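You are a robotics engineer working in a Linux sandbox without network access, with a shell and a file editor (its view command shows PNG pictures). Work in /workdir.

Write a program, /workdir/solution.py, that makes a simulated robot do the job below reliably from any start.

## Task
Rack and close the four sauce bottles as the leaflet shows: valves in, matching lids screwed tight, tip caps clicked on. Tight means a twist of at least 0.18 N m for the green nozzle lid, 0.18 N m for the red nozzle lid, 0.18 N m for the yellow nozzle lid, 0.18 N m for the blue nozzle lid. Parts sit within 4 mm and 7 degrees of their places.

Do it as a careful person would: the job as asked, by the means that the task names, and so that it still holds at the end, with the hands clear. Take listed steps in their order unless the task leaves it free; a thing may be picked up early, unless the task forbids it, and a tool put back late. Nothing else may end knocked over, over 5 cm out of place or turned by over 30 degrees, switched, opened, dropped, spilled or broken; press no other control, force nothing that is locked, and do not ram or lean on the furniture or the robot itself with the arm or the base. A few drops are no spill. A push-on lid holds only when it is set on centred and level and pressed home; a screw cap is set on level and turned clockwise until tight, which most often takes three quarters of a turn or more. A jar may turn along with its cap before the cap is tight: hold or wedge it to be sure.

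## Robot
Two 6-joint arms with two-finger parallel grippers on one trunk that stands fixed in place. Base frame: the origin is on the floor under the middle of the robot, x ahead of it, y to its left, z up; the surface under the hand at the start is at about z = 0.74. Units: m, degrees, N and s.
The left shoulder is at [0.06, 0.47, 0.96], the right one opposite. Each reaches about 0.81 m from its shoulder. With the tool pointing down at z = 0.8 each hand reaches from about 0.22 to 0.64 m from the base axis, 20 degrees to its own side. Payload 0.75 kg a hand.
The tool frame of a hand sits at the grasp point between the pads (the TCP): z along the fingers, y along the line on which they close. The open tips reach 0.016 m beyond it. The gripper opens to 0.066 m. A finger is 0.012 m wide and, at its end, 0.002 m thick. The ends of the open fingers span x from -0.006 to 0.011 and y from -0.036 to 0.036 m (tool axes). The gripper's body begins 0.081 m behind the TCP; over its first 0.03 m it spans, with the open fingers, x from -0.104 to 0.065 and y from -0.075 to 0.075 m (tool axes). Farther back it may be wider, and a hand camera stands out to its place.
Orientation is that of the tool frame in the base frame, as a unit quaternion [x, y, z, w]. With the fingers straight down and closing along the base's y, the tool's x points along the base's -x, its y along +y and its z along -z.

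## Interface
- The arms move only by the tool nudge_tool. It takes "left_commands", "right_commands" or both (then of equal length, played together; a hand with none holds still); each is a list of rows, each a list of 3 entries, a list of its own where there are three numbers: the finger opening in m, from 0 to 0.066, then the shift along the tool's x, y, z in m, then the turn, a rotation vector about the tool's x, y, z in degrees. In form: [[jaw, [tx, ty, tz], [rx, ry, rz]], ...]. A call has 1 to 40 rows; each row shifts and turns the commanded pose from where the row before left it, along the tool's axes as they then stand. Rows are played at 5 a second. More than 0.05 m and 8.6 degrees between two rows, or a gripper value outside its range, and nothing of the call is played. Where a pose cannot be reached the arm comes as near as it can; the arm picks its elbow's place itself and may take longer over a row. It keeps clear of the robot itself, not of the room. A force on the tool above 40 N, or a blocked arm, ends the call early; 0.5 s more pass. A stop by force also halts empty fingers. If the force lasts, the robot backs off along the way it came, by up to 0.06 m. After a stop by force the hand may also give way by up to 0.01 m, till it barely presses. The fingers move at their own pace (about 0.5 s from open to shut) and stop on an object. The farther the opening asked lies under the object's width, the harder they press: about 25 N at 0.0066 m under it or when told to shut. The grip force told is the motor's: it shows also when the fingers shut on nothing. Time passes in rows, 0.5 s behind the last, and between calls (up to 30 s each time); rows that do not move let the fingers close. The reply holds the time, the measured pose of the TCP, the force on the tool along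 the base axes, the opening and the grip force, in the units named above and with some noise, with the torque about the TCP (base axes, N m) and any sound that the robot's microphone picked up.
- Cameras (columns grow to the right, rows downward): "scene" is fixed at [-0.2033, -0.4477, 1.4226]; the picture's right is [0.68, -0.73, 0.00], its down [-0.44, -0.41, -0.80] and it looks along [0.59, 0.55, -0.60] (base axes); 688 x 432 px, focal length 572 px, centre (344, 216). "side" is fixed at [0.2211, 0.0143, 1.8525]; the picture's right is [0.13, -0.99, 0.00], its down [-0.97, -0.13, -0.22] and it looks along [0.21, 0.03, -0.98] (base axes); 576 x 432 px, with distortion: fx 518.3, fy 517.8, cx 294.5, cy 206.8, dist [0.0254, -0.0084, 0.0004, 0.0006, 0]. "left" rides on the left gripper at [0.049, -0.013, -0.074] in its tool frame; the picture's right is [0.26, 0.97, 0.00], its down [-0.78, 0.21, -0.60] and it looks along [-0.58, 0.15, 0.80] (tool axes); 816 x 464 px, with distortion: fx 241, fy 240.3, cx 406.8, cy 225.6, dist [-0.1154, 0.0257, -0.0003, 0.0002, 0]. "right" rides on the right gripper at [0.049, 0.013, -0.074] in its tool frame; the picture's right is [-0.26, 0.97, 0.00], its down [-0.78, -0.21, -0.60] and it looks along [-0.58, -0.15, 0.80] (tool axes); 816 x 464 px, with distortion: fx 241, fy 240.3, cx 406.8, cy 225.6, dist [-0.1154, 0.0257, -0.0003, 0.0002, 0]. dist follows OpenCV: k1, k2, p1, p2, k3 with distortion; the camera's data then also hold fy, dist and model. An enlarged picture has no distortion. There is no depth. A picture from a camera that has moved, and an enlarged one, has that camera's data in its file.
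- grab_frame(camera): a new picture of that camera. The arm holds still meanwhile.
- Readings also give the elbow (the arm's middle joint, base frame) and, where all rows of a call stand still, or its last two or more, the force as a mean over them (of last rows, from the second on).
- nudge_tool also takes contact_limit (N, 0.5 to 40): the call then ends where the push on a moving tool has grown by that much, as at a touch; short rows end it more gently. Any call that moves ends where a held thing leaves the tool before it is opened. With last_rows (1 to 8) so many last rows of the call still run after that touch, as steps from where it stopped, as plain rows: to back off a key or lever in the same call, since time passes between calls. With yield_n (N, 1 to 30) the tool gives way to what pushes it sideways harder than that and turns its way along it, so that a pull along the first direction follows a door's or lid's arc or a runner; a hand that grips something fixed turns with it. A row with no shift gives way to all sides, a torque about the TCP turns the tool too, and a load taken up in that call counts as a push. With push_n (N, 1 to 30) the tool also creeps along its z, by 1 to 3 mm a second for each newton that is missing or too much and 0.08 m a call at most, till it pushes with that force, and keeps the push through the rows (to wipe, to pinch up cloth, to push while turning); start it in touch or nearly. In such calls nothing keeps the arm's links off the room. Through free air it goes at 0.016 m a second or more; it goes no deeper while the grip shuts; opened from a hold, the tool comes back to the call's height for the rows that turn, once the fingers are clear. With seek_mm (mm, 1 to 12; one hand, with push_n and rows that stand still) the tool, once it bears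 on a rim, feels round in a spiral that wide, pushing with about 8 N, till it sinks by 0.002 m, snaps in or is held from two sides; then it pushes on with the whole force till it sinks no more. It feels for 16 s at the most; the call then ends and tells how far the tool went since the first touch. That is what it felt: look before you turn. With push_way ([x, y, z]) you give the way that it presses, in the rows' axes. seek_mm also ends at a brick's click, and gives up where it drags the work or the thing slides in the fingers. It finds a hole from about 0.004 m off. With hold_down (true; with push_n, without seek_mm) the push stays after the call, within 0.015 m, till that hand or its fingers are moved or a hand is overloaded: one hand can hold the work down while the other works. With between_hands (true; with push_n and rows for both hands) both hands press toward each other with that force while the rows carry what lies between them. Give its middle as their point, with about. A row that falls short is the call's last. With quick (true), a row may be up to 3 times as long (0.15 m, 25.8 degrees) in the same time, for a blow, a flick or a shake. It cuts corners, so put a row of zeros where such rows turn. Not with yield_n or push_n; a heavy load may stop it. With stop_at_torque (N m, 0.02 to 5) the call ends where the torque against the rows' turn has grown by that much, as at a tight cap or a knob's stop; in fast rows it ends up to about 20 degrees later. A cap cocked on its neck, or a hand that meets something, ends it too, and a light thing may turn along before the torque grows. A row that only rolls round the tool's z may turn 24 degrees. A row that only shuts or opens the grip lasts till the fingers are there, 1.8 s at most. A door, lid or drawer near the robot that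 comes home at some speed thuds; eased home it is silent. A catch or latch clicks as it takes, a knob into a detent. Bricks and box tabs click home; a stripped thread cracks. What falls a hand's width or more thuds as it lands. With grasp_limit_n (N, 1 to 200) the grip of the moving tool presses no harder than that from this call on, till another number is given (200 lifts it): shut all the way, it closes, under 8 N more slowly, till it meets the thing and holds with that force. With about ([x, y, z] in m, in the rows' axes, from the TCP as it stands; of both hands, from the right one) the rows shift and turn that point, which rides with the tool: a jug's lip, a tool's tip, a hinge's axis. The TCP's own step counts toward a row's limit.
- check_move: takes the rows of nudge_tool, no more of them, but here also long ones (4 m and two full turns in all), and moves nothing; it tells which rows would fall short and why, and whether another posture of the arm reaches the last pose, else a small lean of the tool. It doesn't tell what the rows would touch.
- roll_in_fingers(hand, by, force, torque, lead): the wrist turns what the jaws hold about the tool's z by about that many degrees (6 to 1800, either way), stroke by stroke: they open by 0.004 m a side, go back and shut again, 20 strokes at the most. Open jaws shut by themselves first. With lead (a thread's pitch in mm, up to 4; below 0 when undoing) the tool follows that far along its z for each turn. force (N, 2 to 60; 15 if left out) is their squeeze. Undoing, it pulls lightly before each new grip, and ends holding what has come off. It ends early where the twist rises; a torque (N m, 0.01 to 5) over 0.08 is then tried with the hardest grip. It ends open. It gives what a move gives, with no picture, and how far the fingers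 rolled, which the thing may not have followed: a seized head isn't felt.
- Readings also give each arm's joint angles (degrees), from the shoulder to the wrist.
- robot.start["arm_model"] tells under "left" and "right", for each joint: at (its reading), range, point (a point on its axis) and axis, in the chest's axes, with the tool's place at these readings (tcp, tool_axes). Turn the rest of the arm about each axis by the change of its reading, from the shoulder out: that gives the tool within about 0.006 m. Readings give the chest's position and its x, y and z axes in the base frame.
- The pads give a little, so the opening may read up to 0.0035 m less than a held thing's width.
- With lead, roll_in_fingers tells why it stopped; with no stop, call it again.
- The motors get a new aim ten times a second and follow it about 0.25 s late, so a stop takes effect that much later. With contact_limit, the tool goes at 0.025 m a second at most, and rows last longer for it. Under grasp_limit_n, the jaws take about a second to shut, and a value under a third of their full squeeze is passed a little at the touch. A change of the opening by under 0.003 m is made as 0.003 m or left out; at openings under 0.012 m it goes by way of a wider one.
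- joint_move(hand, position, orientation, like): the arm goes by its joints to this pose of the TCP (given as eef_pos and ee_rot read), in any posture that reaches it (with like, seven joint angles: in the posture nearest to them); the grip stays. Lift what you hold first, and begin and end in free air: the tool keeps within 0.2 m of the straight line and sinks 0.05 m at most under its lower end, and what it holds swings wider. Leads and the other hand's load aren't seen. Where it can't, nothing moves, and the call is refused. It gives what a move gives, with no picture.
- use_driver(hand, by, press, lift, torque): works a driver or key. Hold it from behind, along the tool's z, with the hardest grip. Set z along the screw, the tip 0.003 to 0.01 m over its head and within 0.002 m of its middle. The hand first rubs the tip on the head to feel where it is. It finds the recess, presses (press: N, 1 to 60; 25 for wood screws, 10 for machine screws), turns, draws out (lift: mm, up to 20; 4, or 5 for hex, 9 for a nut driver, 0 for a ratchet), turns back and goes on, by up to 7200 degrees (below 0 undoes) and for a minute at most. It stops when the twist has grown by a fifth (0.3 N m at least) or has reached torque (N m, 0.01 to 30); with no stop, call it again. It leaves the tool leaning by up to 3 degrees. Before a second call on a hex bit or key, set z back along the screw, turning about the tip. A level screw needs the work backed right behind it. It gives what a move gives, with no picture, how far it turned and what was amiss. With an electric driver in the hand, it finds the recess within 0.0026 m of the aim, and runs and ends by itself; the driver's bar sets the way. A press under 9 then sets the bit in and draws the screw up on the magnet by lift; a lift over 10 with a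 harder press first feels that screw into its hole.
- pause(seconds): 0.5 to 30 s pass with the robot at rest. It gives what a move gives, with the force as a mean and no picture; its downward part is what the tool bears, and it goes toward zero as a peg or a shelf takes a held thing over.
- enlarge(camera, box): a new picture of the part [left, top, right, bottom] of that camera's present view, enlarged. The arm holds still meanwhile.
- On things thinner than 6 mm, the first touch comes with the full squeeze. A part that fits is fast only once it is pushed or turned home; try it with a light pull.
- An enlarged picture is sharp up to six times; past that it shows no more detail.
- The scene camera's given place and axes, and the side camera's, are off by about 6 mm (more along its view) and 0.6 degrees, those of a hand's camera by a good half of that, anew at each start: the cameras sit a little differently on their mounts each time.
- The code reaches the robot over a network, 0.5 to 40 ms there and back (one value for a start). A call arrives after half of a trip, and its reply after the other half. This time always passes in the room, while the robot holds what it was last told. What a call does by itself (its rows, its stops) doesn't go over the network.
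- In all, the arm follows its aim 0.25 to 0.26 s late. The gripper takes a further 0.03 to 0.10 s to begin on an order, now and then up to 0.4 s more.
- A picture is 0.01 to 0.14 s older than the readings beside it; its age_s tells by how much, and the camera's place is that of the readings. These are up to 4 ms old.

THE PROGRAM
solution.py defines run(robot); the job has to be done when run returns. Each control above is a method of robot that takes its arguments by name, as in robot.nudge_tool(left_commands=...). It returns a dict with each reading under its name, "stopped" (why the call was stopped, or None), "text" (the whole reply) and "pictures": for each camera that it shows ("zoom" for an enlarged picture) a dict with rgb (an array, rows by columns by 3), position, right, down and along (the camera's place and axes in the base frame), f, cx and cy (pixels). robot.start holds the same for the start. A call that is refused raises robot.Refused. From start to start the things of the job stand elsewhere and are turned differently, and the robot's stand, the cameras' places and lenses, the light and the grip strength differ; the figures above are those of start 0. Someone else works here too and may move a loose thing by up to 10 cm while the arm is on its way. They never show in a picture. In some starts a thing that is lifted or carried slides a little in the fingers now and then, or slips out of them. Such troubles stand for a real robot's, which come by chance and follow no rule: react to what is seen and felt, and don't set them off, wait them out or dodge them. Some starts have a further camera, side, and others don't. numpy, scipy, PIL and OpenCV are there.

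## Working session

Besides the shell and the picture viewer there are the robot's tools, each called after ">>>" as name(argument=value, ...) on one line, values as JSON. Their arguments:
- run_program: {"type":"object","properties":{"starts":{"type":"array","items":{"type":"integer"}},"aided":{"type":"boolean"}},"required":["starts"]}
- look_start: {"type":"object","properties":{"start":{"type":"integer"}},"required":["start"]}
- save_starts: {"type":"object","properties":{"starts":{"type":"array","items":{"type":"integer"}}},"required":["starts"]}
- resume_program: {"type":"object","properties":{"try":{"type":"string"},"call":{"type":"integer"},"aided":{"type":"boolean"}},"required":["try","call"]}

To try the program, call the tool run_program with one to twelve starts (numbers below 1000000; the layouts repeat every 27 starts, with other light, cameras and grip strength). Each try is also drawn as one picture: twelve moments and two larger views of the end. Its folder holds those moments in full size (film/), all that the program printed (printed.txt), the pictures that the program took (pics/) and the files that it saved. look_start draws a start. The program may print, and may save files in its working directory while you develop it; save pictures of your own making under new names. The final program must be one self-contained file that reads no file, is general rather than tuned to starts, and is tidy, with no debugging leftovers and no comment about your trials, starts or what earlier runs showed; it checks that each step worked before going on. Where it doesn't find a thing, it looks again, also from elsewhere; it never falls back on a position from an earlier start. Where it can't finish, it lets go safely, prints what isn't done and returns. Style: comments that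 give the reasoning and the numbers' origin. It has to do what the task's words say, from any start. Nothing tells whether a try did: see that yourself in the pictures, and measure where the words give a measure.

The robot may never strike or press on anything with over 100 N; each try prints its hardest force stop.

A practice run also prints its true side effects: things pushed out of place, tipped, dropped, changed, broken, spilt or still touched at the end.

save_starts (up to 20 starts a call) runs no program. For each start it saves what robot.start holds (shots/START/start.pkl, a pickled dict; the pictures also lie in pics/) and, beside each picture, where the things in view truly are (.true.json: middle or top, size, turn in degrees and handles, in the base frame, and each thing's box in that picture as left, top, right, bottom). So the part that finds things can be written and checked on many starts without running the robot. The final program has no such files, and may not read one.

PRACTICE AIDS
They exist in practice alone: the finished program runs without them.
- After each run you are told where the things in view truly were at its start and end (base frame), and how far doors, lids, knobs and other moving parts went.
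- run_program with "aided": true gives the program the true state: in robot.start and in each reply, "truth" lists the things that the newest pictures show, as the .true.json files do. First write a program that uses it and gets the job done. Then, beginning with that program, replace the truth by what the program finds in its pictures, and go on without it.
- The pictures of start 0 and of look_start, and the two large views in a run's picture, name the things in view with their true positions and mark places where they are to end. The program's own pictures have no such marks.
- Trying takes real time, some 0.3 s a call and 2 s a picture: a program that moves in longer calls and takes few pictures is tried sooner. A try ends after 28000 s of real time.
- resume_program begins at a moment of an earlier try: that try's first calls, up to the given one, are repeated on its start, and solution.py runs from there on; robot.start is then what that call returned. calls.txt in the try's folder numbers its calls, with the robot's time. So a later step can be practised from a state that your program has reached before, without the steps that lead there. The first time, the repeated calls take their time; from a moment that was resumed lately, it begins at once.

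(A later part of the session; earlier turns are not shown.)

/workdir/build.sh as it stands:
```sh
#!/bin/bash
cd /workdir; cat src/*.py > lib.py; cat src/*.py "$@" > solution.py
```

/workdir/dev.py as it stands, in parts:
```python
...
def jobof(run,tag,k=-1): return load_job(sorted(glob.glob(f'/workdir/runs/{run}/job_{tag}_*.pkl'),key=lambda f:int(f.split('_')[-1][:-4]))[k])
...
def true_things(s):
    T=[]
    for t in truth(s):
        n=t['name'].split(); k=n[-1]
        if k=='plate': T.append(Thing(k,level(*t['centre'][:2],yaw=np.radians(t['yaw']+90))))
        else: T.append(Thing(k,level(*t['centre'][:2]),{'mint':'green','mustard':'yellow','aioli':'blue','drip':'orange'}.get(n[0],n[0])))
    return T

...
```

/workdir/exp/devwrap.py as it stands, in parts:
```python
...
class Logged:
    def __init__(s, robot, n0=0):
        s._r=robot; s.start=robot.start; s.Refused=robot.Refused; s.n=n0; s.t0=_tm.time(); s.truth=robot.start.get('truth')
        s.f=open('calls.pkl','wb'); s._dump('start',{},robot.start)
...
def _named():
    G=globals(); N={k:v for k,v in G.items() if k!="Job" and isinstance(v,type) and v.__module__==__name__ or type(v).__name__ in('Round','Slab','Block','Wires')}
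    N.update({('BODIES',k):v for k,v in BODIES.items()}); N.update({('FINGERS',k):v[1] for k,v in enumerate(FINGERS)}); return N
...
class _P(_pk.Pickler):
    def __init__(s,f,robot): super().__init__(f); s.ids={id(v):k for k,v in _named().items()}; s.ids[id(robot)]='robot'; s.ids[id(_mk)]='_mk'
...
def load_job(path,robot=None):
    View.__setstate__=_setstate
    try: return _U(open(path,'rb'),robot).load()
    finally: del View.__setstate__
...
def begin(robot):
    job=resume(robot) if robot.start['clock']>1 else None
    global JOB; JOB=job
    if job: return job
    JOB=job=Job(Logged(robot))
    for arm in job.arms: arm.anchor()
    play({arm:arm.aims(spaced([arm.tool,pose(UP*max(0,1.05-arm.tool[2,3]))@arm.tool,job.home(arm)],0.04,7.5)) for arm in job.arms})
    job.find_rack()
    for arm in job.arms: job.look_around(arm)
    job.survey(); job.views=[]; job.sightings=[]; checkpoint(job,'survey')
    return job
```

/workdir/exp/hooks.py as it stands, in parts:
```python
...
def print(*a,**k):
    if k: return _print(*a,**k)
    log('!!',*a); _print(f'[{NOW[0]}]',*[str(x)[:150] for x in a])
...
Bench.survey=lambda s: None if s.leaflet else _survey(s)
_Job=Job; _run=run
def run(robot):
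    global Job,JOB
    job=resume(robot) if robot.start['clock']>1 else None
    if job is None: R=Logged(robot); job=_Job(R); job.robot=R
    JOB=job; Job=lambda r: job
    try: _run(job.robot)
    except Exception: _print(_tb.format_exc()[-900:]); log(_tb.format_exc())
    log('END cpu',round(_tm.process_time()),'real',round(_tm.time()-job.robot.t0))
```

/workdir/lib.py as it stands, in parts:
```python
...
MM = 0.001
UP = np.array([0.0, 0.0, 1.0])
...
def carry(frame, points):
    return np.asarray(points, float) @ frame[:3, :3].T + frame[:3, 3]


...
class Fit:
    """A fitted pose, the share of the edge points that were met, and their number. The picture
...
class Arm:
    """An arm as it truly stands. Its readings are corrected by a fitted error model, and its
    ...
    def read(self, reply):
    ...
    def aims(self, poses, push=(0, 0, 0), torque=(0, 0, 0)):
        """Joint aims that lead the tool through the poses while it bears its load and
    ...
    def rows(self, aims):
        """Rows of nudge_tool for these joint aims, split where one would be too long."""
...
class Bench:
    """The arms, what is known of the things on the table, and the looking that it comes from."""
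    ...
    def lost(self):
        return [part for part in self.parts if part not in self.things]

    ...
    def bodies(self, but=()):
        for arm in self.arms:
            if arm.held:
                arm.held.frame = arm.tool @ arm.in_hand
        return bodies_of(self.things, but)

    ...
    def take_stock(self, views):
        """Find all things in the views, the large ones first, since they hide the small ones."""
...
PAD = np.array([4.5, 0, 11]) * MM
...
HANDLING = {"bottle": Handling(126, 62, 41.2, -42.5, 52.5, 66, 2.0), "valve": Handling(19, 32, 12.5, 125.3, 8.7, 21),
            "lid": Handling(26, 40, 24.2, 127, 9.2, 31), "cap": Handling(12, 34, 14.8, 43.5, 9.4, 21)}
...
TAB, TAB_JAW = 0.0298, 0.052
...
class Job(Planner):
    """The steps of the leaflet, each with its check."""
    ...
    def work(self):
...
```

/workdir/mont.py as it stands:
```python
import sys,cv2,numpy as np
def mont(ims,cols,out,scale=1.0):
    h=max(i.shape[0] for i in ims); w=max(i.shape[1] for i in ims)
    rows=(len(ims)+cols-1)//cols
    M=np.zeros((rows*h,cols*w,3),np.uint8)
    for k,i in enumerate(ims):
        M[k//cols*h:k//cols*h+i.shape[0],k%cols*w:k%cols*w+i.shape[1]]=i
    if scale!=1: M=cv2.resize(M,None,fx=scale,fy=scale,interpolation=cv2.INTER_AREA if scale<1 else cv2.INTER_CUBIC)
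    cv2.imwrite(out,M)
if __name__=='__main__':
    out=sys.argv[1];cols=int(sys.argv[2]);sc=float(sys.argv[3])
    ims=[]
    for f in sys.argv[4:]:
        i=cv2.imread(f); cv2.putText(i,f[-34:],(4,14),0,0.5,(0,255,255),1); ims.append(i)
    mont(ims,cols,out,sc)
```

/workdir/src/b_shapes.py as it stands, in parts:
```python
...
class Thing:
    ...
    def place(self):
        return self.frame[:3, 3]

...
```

```bash
cd /workdir; sed -i 's/if k!="Job" and isinstance(v,type)/if (k!="Job" or isinstance(v,type)) and isinstance(v,type)/' exp/devwrap.py
python3 - <<'E'
s=open('/workdir/exp/hooks.py').read()
s=s.replace("_Job=Job; _run=run","_run=run").replace("    global Job,JOB\n","    global JOB\n").replace("job=_Job(R)","job=Job(R)").replace("JOB=job; Job=lambda r: job\n","JOB=job; Job.__new__=lambda c,*a: job if a else object.__new__(c); Job.__init__=lambda *a: None\n")
open('/workdir/exp/hooks.py','w').write(s)
E
./build.sh exp/devwrap.py exp/hooks.py; mkdir -p worlds; cat > t44.py <<'E'
# new detection on saved survey views -> worlds/*.pkl
from dev import *
import sys,time,lib,pickle,types
def fresh(old):
    job=Job.__new__(Job); A=lib.Arm; it=iter(old.arms); lib.Arm=lambda *a: next(it); Job.__init__(job,None); lib.Arm=A
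    for t in old.things: t.on,t.done=None,False
    for a in job.arms: a.source=None
    job.rack=old.rack; job.things=[old.rack]; job.sightings=[s for s in old.sightings if s[1] is old.rack]; return job
for s in map(int,sys.argv[1:]):
    old=jobof(f'031_start{s}','views'); job=fresh(old); t0=time.time(); L=[]
    C=Bench.candidates
    def c(self,chart,votes,like,count): r=C(self,chart,votes,like,count); L.append((like.name,[(round(a,2),round(b,2)) for a,b,_ in r])); return r
    Bench.candidates=c; job.take_stock(old.views); Bench.candidates=C
    T=[t for t in true_things(s) if any(u.name==t.name or u.kind==t.kind=='plate' for u in job.things)]
    A=np.array([t.place[:2] for t in T]); B=np.array([min([u.place[:2] for u in job.things if u.name==t.name or u.kind==t.kind=='plate'],key=lambda p:np.linalg.norm(p-t.place[:2])) for t in T])
    M,_=cv2.estimateAffinePartial2D(A*1000,B*1000,ransacReprojThreshold=20); M[:,:2]/=np.linalg.norm(M[:,0]); M[:,2]=np.median(B-A@M[:,:2].T,0)
    e=np.linalg.norm(A@M[:,:2].T+M[:,2]-B,axis=1)*1000
    print(s,'t',round(time.time()-t0),'lost',[p.name for p in job.lost()],'med/max',np.median(e).round(1),e.max().round(1),T[e.argmax()].name,'extra',[(n,l[{'v':4,'b':4}.get(n[0] if ' ' not in n or 'bottle' in n else 0,1):]) for n,l in L if len(l)>(4 if n=='valve' or 'bottle' in n else 1)])
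    job.sightings=[]; job.robot=types.SimpleNamespace(n=0)
    for a in job.arms: a.robot=None
    with open(f'worlds/{s}.pkl','wb') as f: _P=sys.modules['dev']._P; _P(f,job.robot).dump(job)
E
export OMP_NUM_THREADS=1; python3 t44.py 2 4 5 7 9 22 > /tmp/a.txt 2>&1 & python3 t44.py 10 12 14 15 20 > /tmp/b.txt 2>&1; wait; cat /tmp/a.txt /tmp/b.txt | cut -c1-330
```

```text
2 t 13 lost [] med/max 0.7 4.2 green bottle extra []
4 t 12 lost [] med/max 0.8 1.4 red cap extra []
5 t 12 lost [] med/max 0.9 4.5 yellow bottle extra []
7 t 12 lost [] med/max 0.7 1.7 yellow cap extra []
9 t 12 lost [] med/max 0.4 1.3 green cap extra []
22 t 11 lost [] med/max 0.8 3.7 green cap extra []
10 t 12 lost [] med/max 0.9 3.5 green cap extra []
12 t 12 lost [] med/max 1.4 8.7 green bottle extra []
14 t 12 lost [] med/max 0.6 2.4 green cap extra []
15 t 12 lost [] med/max 0.7 3.0 yellow bottle extra []
20 t 12 lost [] med/max 0.8 2.2 red lid extra []
```

```bash
cd /workdir; cat > ksim.py <<'E'
# kinematic dry run of the job logic with perfect tracking and vision
from dev import *
import sys,time,lib,types,traceback
def dry(job,verbose=False):
    S=types.SimpleNamespace(calls=0,rows=0,pics=0,moves=[],strokes=[],bad=[],lid=None,minroom=1)
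    def play(aims,still=1,**k):
        S.calls+=1; S.rows+=max(len(a.rows(p)) for a,p in aims.items())+still+2.5
        for a,p in aims.items():
            if p: a.joints=a.goal
            if a.jaw: a.width=a.jaw
            elif not a.held:
                t=min([t for t in job.things if t.round],key=lambda t:np.linalg.norm(t.place+UP*HANDLING[t.kind].height-carry(a.tool,PAD)))
                a.width=HANDLING[t.kind].width if np.linalg.norm(t.place+UP*HANDLING[t.kind].height-carry(a.tool,PAD))<0.01 else TAB
            a.heard+='snap'; a.moment=np.array([0,0,0.35 if S.lid and S.lid.turned>560 else 0.08])
    lib.play=play; Arm.anchor=lambda s:None
    def look(self,arm,thing,reach,spread,points=None,view=None,frame=None):
        S.pics+=view is None; self.bodies(); f=thing.frame if frame is None else frame
        if thing.kind=='lid' and thing.on: S.lid=thing; f=f.copy(); f[2,3]=thing.on.place[2]+max(0.1205,0.127-thing.turned/90*MM)
        return Fit(f.copy(),0.8,100)
    Bench.look=look
    def glance(self,arm): S.pics+=1; return 1
    Bench.glance=glance; Bench.survey=lambda s:None; Bench.seek=lambda s:None
    F,K=Job.fetch,Job.strokes
    def fetch(s,p,m):
        S.moves.append((p.name,m.arm.hand[0],int(m.tilt),int(m.take_heading),int(m.put_heading),round(m.room*1000,1),m.place[2]<0.745)); verbose and print(S.moves[-1]); F(s,p,m)
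    def strokes(s,l): r=K(s,l); S.strokes.append((r[0].hand[0],int(r[1]),int(r[2]-r[3]))); return r
    Job.fetch,Job.strokes=fetch,strokes; lib.print=lambda *a:(S.bad.append(str(a[0])),verbose and print(*a))
    try: job.work()
    except Exception: S.bad.append(traceback.format_exc()[-700:])
    Job.fetch,Job.strokes=F,K; return S
if __name__=='__main__':
  for s in sys.argv[1:]:
    job=load_job(f'worlds/{s}.pkl'); t0=time.time(); S=dry(job,len(sys.argv)==2)
    print(s,(job.rack.place[:2]).round(2),'done',sum(p.done for p in job.parts),'cpu',round(time.time()-t0),'calls',S.calls,'sim s',int(S.rows/5),'pics',S.pics,'moves',len(S.moves),'low room',[m[:3]+(float(m[5]),) for m in S.moves if m[5]<6],'max tilt',max(m[2] for m in S.moves or [(0,0,0)]),S.strokes,S.bad[:4],flush=True)
E
export OMP_NUM_THREADS=1; python3 ksim.py 4 2>&1 | sed 's/np.float64//g;s/np.True_/T/g;s/np.False_//g'
```

```text
('yellow bottle', 'l', 5, -30, -30, (15.0), T)
('red bottle', 'l', 25, 10, -40, (15.0), )
('yellow bottle', 'l', 35, -80, -50, (13.9), )
('green bottle', 'l', 15, 30, -30, (15.0), )
('blue bottle', 'l', 50, 30, -60, (8.2), )
('valve', 'l', 25, 10, -40, (15.0), )
('valve', 'l', 40, -110, -60, (15.0), )
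('valve', 'l', 15, 30, -30, (15.0), )
('valve', 'r', 25, -30, 40, (15.0), )
('red lid', 'r', 50, 70, 50, (9.1), )
('yellow lid', 'r', 40, -20, 30, (14.9), )
('green lid', 'r', 5, 30, 60, (15.0), T)
('green lid', 'l', 15, -60, -30, (15.0), )
('blue lid', 'r', 25, 70, 40, (15.0), )
('red cap', 'l', 25, -100, -40, (14.9), )
('yellow cap', 'r', 40, -40, 40, (15.0), )
('green cap', 'r', 0, 20, 60, (15.0), T)
('green cap', 'l', 15, -40, -30, (15.0), )
('blue cap', 'r', 25, 120, 40, (14.2), )
4 [0.56 0.04] done 17 cpu 16 calls 447 sim s 821 pics 179 moves 19 low room [] max tilt 50 [('l', 40, 115), ('r', 45, 75), ('l', 15, 120), ('r', 40, 115)] []
```

```bash
cd /workdir && ls && wc -l src/*.py && cat build.sh && cat src/a_geom.py src/b_shapes.py
```

```text
ba.pkl
ba.py
build.sh
dev.py
exp
fingers.pkl
ksim.py
lib.py
mont.py
pics
plot.py
prof_init.pkl
racks.pkl
replay.py
runs
shots
solution.py
src
src_old
start0
t1.py
t10.py
t11.py
t12.py
t13.py
t14.py
t15.py
t16.py
t17.py
t2.py
t20.py
t21.py
t22.py
t23.py
t24.py
t3.py
t30.py
t31.py
t32.py
t33.py
t34.py
t4.py
t40.py
t41.py
t42.py
t43.py
t44.py
t5.py
t6.py
t7.py
t8.py
t9.py
v
wide.pkl
worlds
    77 src/a_geom.py
   257 src/b_shapes.py
   228 src/c_vision.py
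   254 src/d_arm.py
   165 src/e_plan.py
   230 src/f_scene.py
   273 src/g_bench.py
   202 src/h_work.py
   472 src/i_job.py
  2158 total
#!/bin/bash
cd /workdir; cat src/*.py > lib.py; cat src/*.py "$@" > solution.py
import copy
import functools
import itertools

import cv2
import numpy as np
from scipy.sparse import csr_matrix
from scipy.sparse.csgraph import dijkstra
from scipy.spatial import ConvexHull, KDTree
from scipy.spatial.distance import cdist
from scipy.spatial.transform import Rotation

MM = 0.001
UP = np.array([0.0, 0.0, 1.0])
TABLE = 0.74


# ---------------------------------------------------------------- rigid poses

def turn(vector):
    """Rotation matrix of a rotation vector in radians."""
    return cv2.Rodrigues(np.asarray(vector, float))[0]


def turn_vector(matrix):
    return Rotation.from_matrix(matrix).as_rotvec()


def pose(place=(0, 0, 0), axes=None):
    out = np.eye(4)
    out[:3, 3] = place
    if axes is not None:
        out[:3, :3] = axes
    return out


def level(x, y, z=TABLE, yaw=0.0):
    """Pose of an upright thing; yaw in radians."""
    return pose((x, y, z), turn((0, 0, yaw)))


def raised(frame, height):
    return pose(UP * height) @ frame


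def inv(frame):
    return pose(-frame[:3, :3].T @ frame[:3, 3], frame[:3, :3].T)


def carry(frame, points):
    return np.asarray(points, float) @ frame[:3, :3].T + frame[:3, 3]


def twist(delta):
    """Pose of a shift (first three numbers) and a rotation vector (last three)."""
    return pose(delta[:3], turn(delta[3:]))


def untwist(frame):
    return np.r_[frame[:3, 3], turn_vector(frame[:3, :3])]


def unit(vector):
    return vector / (np.linalg.norm(vector, axis=-1, keepdims=True) + 1e-12)


def lean(frame):
    """Degrees between a frame's z and the vertical."""
    return np.degrees(np.arccos(np.clip(frame[2, 2], -1, 1)))


def tool_axes(heading, tilt):
    """Tool axes with level jaws, tilted from straight down toward the heading (degrees)."""
    a, t = np.radians([heading, tilt])
    z = np.array([np.sin(t) * np.cos(a), np.sin(t) * np.sin(a), -np.cos(t)])
    y = np.array([-np.sin(a), np.cos(a), 0.0])
    return np.column_stack([np.cross(y, z), y, z])


# --------------------------------------------------------------------- shapes
# Every shape gives, in its own frame: edges(eye), the points and tangents of its edges as
# seen from eye; hides(eye, points), which points it covers; distance(points), how far
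# they are from it; and corners, which enclose it. A part's skin dots its outside.

def line_edges(a, b, step):
    a, b = np.asarray(a, float), np.asarray(b, float)
    count = max(2, int(np.linalg.norm(b - a) / step))
    share = (np.arange(count)[:, None] + 0.5) / count
    return a + share * (b - a), np.tile(unit(b - a), (count, 1))


def ring_edges(centre, radius, step):
    angle = np.linspace(0, 2 * np.pi, max(12, int(2 * np.pi * radius / step)), endpoint=False)
    c, s = np.cos(angle), np.sin(angle)
    return np.add(centre, radius * np.c_[c, s, 0 * c]), np.c_[-s, c, 0 * c]


def loop_edges(corners, step):
    return [line_edges(a, b, step) for a, b in zip(corners, np.roll(corners, -1, axis=0))]


def join(edges):
    return np.vstack([e[0] for e in edges]), np.vstack([e[1] for e in edges])


class Round:
    """A body of revolution. profile: (radius, height) from the foot up;
    rings: the circles that show as edges; bore: one inside its mouth; all in mm."""

    def __init__(self, profile, rings, bore=None):
        self.bore = None if bore is None else np.array(bore) * MM
        self.profile = np.array(profile, float) * MM
        self.rings = np.array(rings, float) * MM
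        self.radius = self.profile[:, 0].max()
        self.height = self.profile[-1, 1]
        self.corners = self.circles(self.profile)
        heights = np.linspace(0, self.height, int(self.height / 0.02) + 2)
        self.skin = np.vstack([(0, 0, 0), self.circles([self.profile[self.profile[:, 0].argmax()]]),
                               self.circles(zip(np.interp(heights, *self.profile.T[::-1]), heights))])

    @staticmethod
    def circles(sections):
        return np.array([(r * np.cos(a), r * np.sin(a), z) for r, z in sections for a in np.arange(8) * np.pi / 4])

    def distance(self, points):
        flat = np.stack([np.hypot(points[:, 0], points[:, 1]), points[:, 2]], 1)
        starts, spans = self.profile[:-1], np.diff(self.profile, axis=0)
        offsets = flat[:, None] - starts
        share = np.clip((offsets * spans).sum(2) / (spans ** 2).sum(1), 0, 1)
        wall = np.linalg.norm(offsets - share[..., None] * spans, axis=2).min(1)
        inside = flat[:, 0] < np.interp(flat[:, 1], self.profile[:, 1], self.profile[:, 0])
        return np.where(inside, np.maximum(np.maximum(flat[:, 1] - self.height, -flat[:, 1]), -wall), wall)

    def edges(self, eye, step):
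        found = [ring_edges((0, 0, z), r, step) for r, z in self.rings]
        far, bearing = np.hypot(eye[0], eye[1]), np.arctan2(eye[1], eye[0])
        for (r0, z0), (r1, z1) in zip(self.profile, self.profile[1:]):
            if z1 - z0 < 1.5 * MM:
                continue
            # The outline of a cone lies where its normal is square to the line of sight.
            cosine = (r0 + (r1 - r0) / (z1 - z0) * (eye[2] - z0)) / max(far, 1e-9)
            if abs(cosine) < 1:
                for angle in (bearing - np.arccos(cosine), bearing + np.arccos(cosine)):
                    c, s = np.cos(angle), np.sin(angle)
                    found.append(line_edges((r0 * c, r0 * s, z0), (r1 * c, r1 * s, z1), step))
        points, tangents = join(found)
        seen = ~self.hides(eye, points, -0.08 * MM)
        found = [(points[seen], tangents[seen])]
        if self.bore is not None and eye[2] > self.height:
            points, tangents = ring_edges((0, 0, self.bore[1]), self.bore[0], step)
            mouth = points + (eye - points) * (self.height - self.bore[1]) / (eye[2] - self.bore[1])
            seen = np.hypot(mouth[:, 0], mouth[:, 1]) < self.bore[0] + 1 * MM
            found.append((points[seen], tangents[seen]))
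        return join(found)

    def hides(self, eye, points, margin):
        ray = eye - points
        rise = np.where(np.abs(ray[:, 2]) < 1e-9, 1e-9, ray[:, 2])
        hidden = np.zeros(len(points), bool)
        for (r0, z0), (r1, z1) in zip(self.profile, self.profile[1:]):
            if z1 - z0 < 0.2 * MM:
                continue
            ends = (np.array([[z0 - margin], [z1 + margin]]) - points[:, 2]) / rise
            first, last = np.maximum(ends.min(0), 0), np.minimum(ends.max(0), 1)
            slope = (r1 - r0) / (z1 - z0)
            radius, growth = r0 + margin + slope * (points[:, 2] - z0), slope * rise
            # Squared distance from the axis less squared radius is a parabola along the ray.
            a = (ray[:, :2] ** 2).sum(1) - growth ** 2
            b = (points[:, :2] * ray[:, :2]).sum(1) - radius * growth
            c = (points[:, :2] ** 2).sum(1) - radius ** 2
            for t in (first, last, np.clip(-b / np.where(a > 1e-12, a, 1e-12), first, last)):
                hidden |= (first < last) & (a * t * t + 2 * b * t + c < 0)
        return hidden


class Slab:
    """A flat part: an outline (counter-clockwise), round holes (x, y, radius)
    and printed rectangles (x0, x1, y0, y1) on its top, all in mm."""

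    def __init__(self, outline, height, holes=(), prints=(), walls=True):
        self.outline = np.array(outline, float) * MM
        self.height = height * MM
        self.holes = np.array(holes, float).reshape(-1, 3) * MM
        self.prints = np.array(prints, float).reshape(-1, 4) * MM
        self.walls = walls
        self.corners = np.array([(x, y, z) for x, y in self.outline for z in (0, self.height)])
        self.skin = np.vstack([self.corners, join(loop_edges(self.corners[::2], 0.015))[0]])
        # Each outline here is a union of rectangles that straddle the line y = 0.
        spans = [(half, self.outline[np.abs(self.outline[:, 1]) >= half, 0])
                 for half in np.unique(np.abs(self.outline[:, 1]))]
        self.boxes = [(np.array([xs.min(), -half, 0]), np.array([xs.max(), half, self.height])) for half, xs in spans]

    def distance(self, points):
        beyond = [np.maximum(low - points, points - high) for low, high in self.boxes]
        return np.min([np.linalg.norm(np.maximum(b, 0), axis=1) + np.minimum(b.max(1), 0) for b in beyond], axis=0)

    def edges(self, eye, step):
        found = []
        for z in (self.height, 0.0) if self.walls else (self.height,):
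            found += loop_edges(np.c_[self.outline, np.full(len(self.outline), z)], step)
            found += [ring_edges((x, y, z), r, step) for x, y, r in self.holes]
        for x0, x1, y0, y1 in self.prints:
            corners = np.c_[[x0, x1, x1, x0], [y0, y0, y1, y1], np.full(4, self.height)]
            found += loop_edges(corners, step)
        points, tangents = join(found)
        seen = ~self.hides(eye, points, -0.1 * MM)
        return points[seen], tangents[seen]

    def covers(self, xy, margin):
        inside = np.zeros(len(xy), bool)
        for low, high in self.boxes:
            inside |= ((xy > low[:2] - margin) & (xy < high[:2] + margin)).all(1)
        for x, y, r in self.holes:
            inside &= np.hypot(xy[:, 0] - x, xy[:, 1] - y) > r - margin
        return inside

    def hides(self, eye, points, margin):
        ray = eye - points
        rise = np.where(np.abs(ray[:, 2]) < 1e-9, 1e-9, ray[:, 2])
        hidden = np.zeros(len(points), bool)
        for z in np.array([0.02, 0.25, 0.5, 0.75, 0.98]) * self.height:
            t = (z - points[:, 2]) / rise
            hidden |= (t > 0) & (t < 1) & self.covers(points[:, :2] + t[:, None] * ray[:, :2], margin)
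        return hidden


class Block:
    """A convex body given by its corners, with the lines (two ends each) that show as edges; in mm."""

    def __init__(self, corners, lines=()):
        self.corners = np.array(corners, float) * MM
        self.planes = np.unique(ConvexHull(self.corners).equations.round(7), axis=0)
        self.lines = np.array(lines, float) * MM

    def distance(self, points):
        return (points @ self.planes[:, :3].T + self.planes[:, 3]).max(1)

    def edges(self, eye, step):
        return join([line_edges(a, b, step) for a, b in self.lines])

    def hides(self, eye, points, margin):
        depth = points @ self.planes[:, :3].T + self.planes[:, 3] - margin
        rate = (eye - points) @ self.planes[:, :3].T
        t = -depth / np.where(np.abs(rate) < 1e-12, 1e-12, rate)
        enter = np.where(rate < 0, t, 0).max(1)
        leave = np.where(rate >= 0, t, 1).min(1)
        return np.maximum(enter, 0) < np.minimum(leave, 1)


# The parts' sizes in mm, measured in enlarged pictures from several sides.
BOTTLE = Round([(27.5, 0), (27.5, 106.1), (21, 117.4), (21, 133.3), (20.1, 134)],
               [(27.5, 0), (27.5, 91.9), (27.5, 106.1), (21, 117.4), (21, 133.3), (18.5, 134)], bore=(17, 132.5))
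VALVE = Round([(16, 0), (16.5, 8.9), (20.6, 8.9), (20.6, 10.9), (7, 10.9), (7, 20.9), (6, 21.9)],
              [(16, 0), (20.6, 8.9), (20.6, 10.9), (7, 10.9), (7, 20.9), (6, 21.9)])
LID = Round([(25.3, 0), (25.3, 16.8), (24.6, 17.8), (13.45, 17.8), (11.1, 27.4), (4, 41.9), (4, 51), (2.6, 52.9)],
            [(25.3, 0), (25.3, 16.8), (24.6, 17.8), (13.45, 17.8), (4, 41.9), (2.6, 52.9)])
CAP = Round([(7.95, 0), (7.95, 10.1), (7.1, 18.3), (6.3, 19)], [(7.95, 0), (7.1, 18.3)])
POST = Round([(7.9, 0), (7.9, 42.5), (4.45, 42.5), (4.45, 57.2), (2.5, 61)], [(7.9, 0), (7.9, 42.5)])

# The rack's frame: on the table midway between the posts, y along them, x away from the robot.
SLOTS = np.array([108, 36, -36, -108]) * MM
POSTS = np.array([162, -162]) * MM
BASE = Slab([(-61.6, -177.5), (41.3, -177.5), (41.3, 177.5), (-61.6, 177.5)], 9,
            prints=[(-59.3, -40.7, y - 33, y + 33) for y in SLOTS / MM], walls=False)
PLATE = Slab([(-35.9, -144), (-14.9, -144), (-14.9, -178), (14.9, -178), (14.9, -144), (35.9, -144),
              (35.9, 144), (14.9, 144), (14.9, 178), (-14.9, 178), (-14.9, 144), (-35.9, 144)], 10,
             holes=[(0, y, 28.45) for y in SLOTS / MM] + [(0, y, 5.2) for y in POSTS / MM])

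# The leaflet: an A3 card that leans back by 30 degrees on a prop, from the middle of its foot.
CARD = [(0, 210, 0), (0, -210, 0), (148.5, -210, 257), (148.5, 210, 257)]
LEAFLET = Block(CARD + [(180, 210, 0), (180, -210, 0)], [(CARD[k - 1], CARD[k]) for k in range(4)])


def finger(side, sections):
    """A piece of a shut finger from its sections (z, least x, most x, least y, most y) in the tool's frame."""
    return side, Block([(x, side * y, z) for z, x0, x1, y0, y1 in sections for x in (x0, x1) for y in (y0, y1)])


# What the fingers hide from the hand's camera: a blade and a thick root each.
FINGERS = [finger(side, sections) for side in (1, -1) for sections in (
    [(16, -1.3, 8.7, 0, 2.3), (-40, -23, 19, 6, 25)], [(-36, -24, 21, 5, 29), (-50, -30, 27, 6, 31), (-80, -30, 27, 6, 31)])]

# The fingers' outline against the table, wide open: the tip's edge, the far inner and the near outer edge.
FINGER_LINES = [[(x, side * (33 + y), z) for x, y, z in ends] for side in (1, -1) for ends in (
    [(-0.94, 0, 16), (8.65, 0, 16)], [(-0.94, 0, 16), (-10.15, 2.57, -10)], [(8.65, 2.59, 16), (13.99, 13.92, -10)])]


class Wires:
    """Lines (two ends each, in mm) that hide nothing."""

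    def __init__(self, lines):
        self.lines = np.array(lines, float) * MM
        self.corners = self.lines.reshape(-1, 3)

    edges = Block.edges


BODIES = {kind: [(shape, pose())] for kind, shape in dict(
    bottle=BOTTLE, valve=VALVE, lid=LID, cap=CAP, plate=PLATE, leaflet=LEAFLET, fingers=Wires(FINGER_LINES)).items()}
BODIES["rack"] = [(BASE, pose())] + [(POST, pose((0, y, BASE.height))) for y in POSTS]


class Thing:
    """A rigid thing, the pose at which it is believed to be, and the thing that it has been set on."""

    def __init__(self, kind, frame, colour=None):
        self.kind, self.frame, self.colour = kind, frame, colour
        self.on, self.done = None, False
        self.turned, self.free, self.press = 0, [], 26.0
        self.bodies = BODIES[kind]
        self.shape = self.bodies[0][0]
        self.round = isinstance(self.shape, Round)

    @property
    def name(self):
        return self.kind if self.colour in (None, "orange") else f"{self.colour} {self.kind}"

    @property
    def place(self):
        return self.frame[:3, 3]

    def at(self, frame):
        """A stand-in for the thing at another pose."""
        return Thing(self.kind, frame, self.colour)

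    def placed(self):
        return [(shape, self.frame @ at) for shape, at in self.bodies]

    def corners(self):
        return np.vstack([carry(at, shape.corners) for shape, at in self.placed()])


def bodies_of(things, but=()):
    return [body for thing in things if thing not in but for body in thing.placed()]
```

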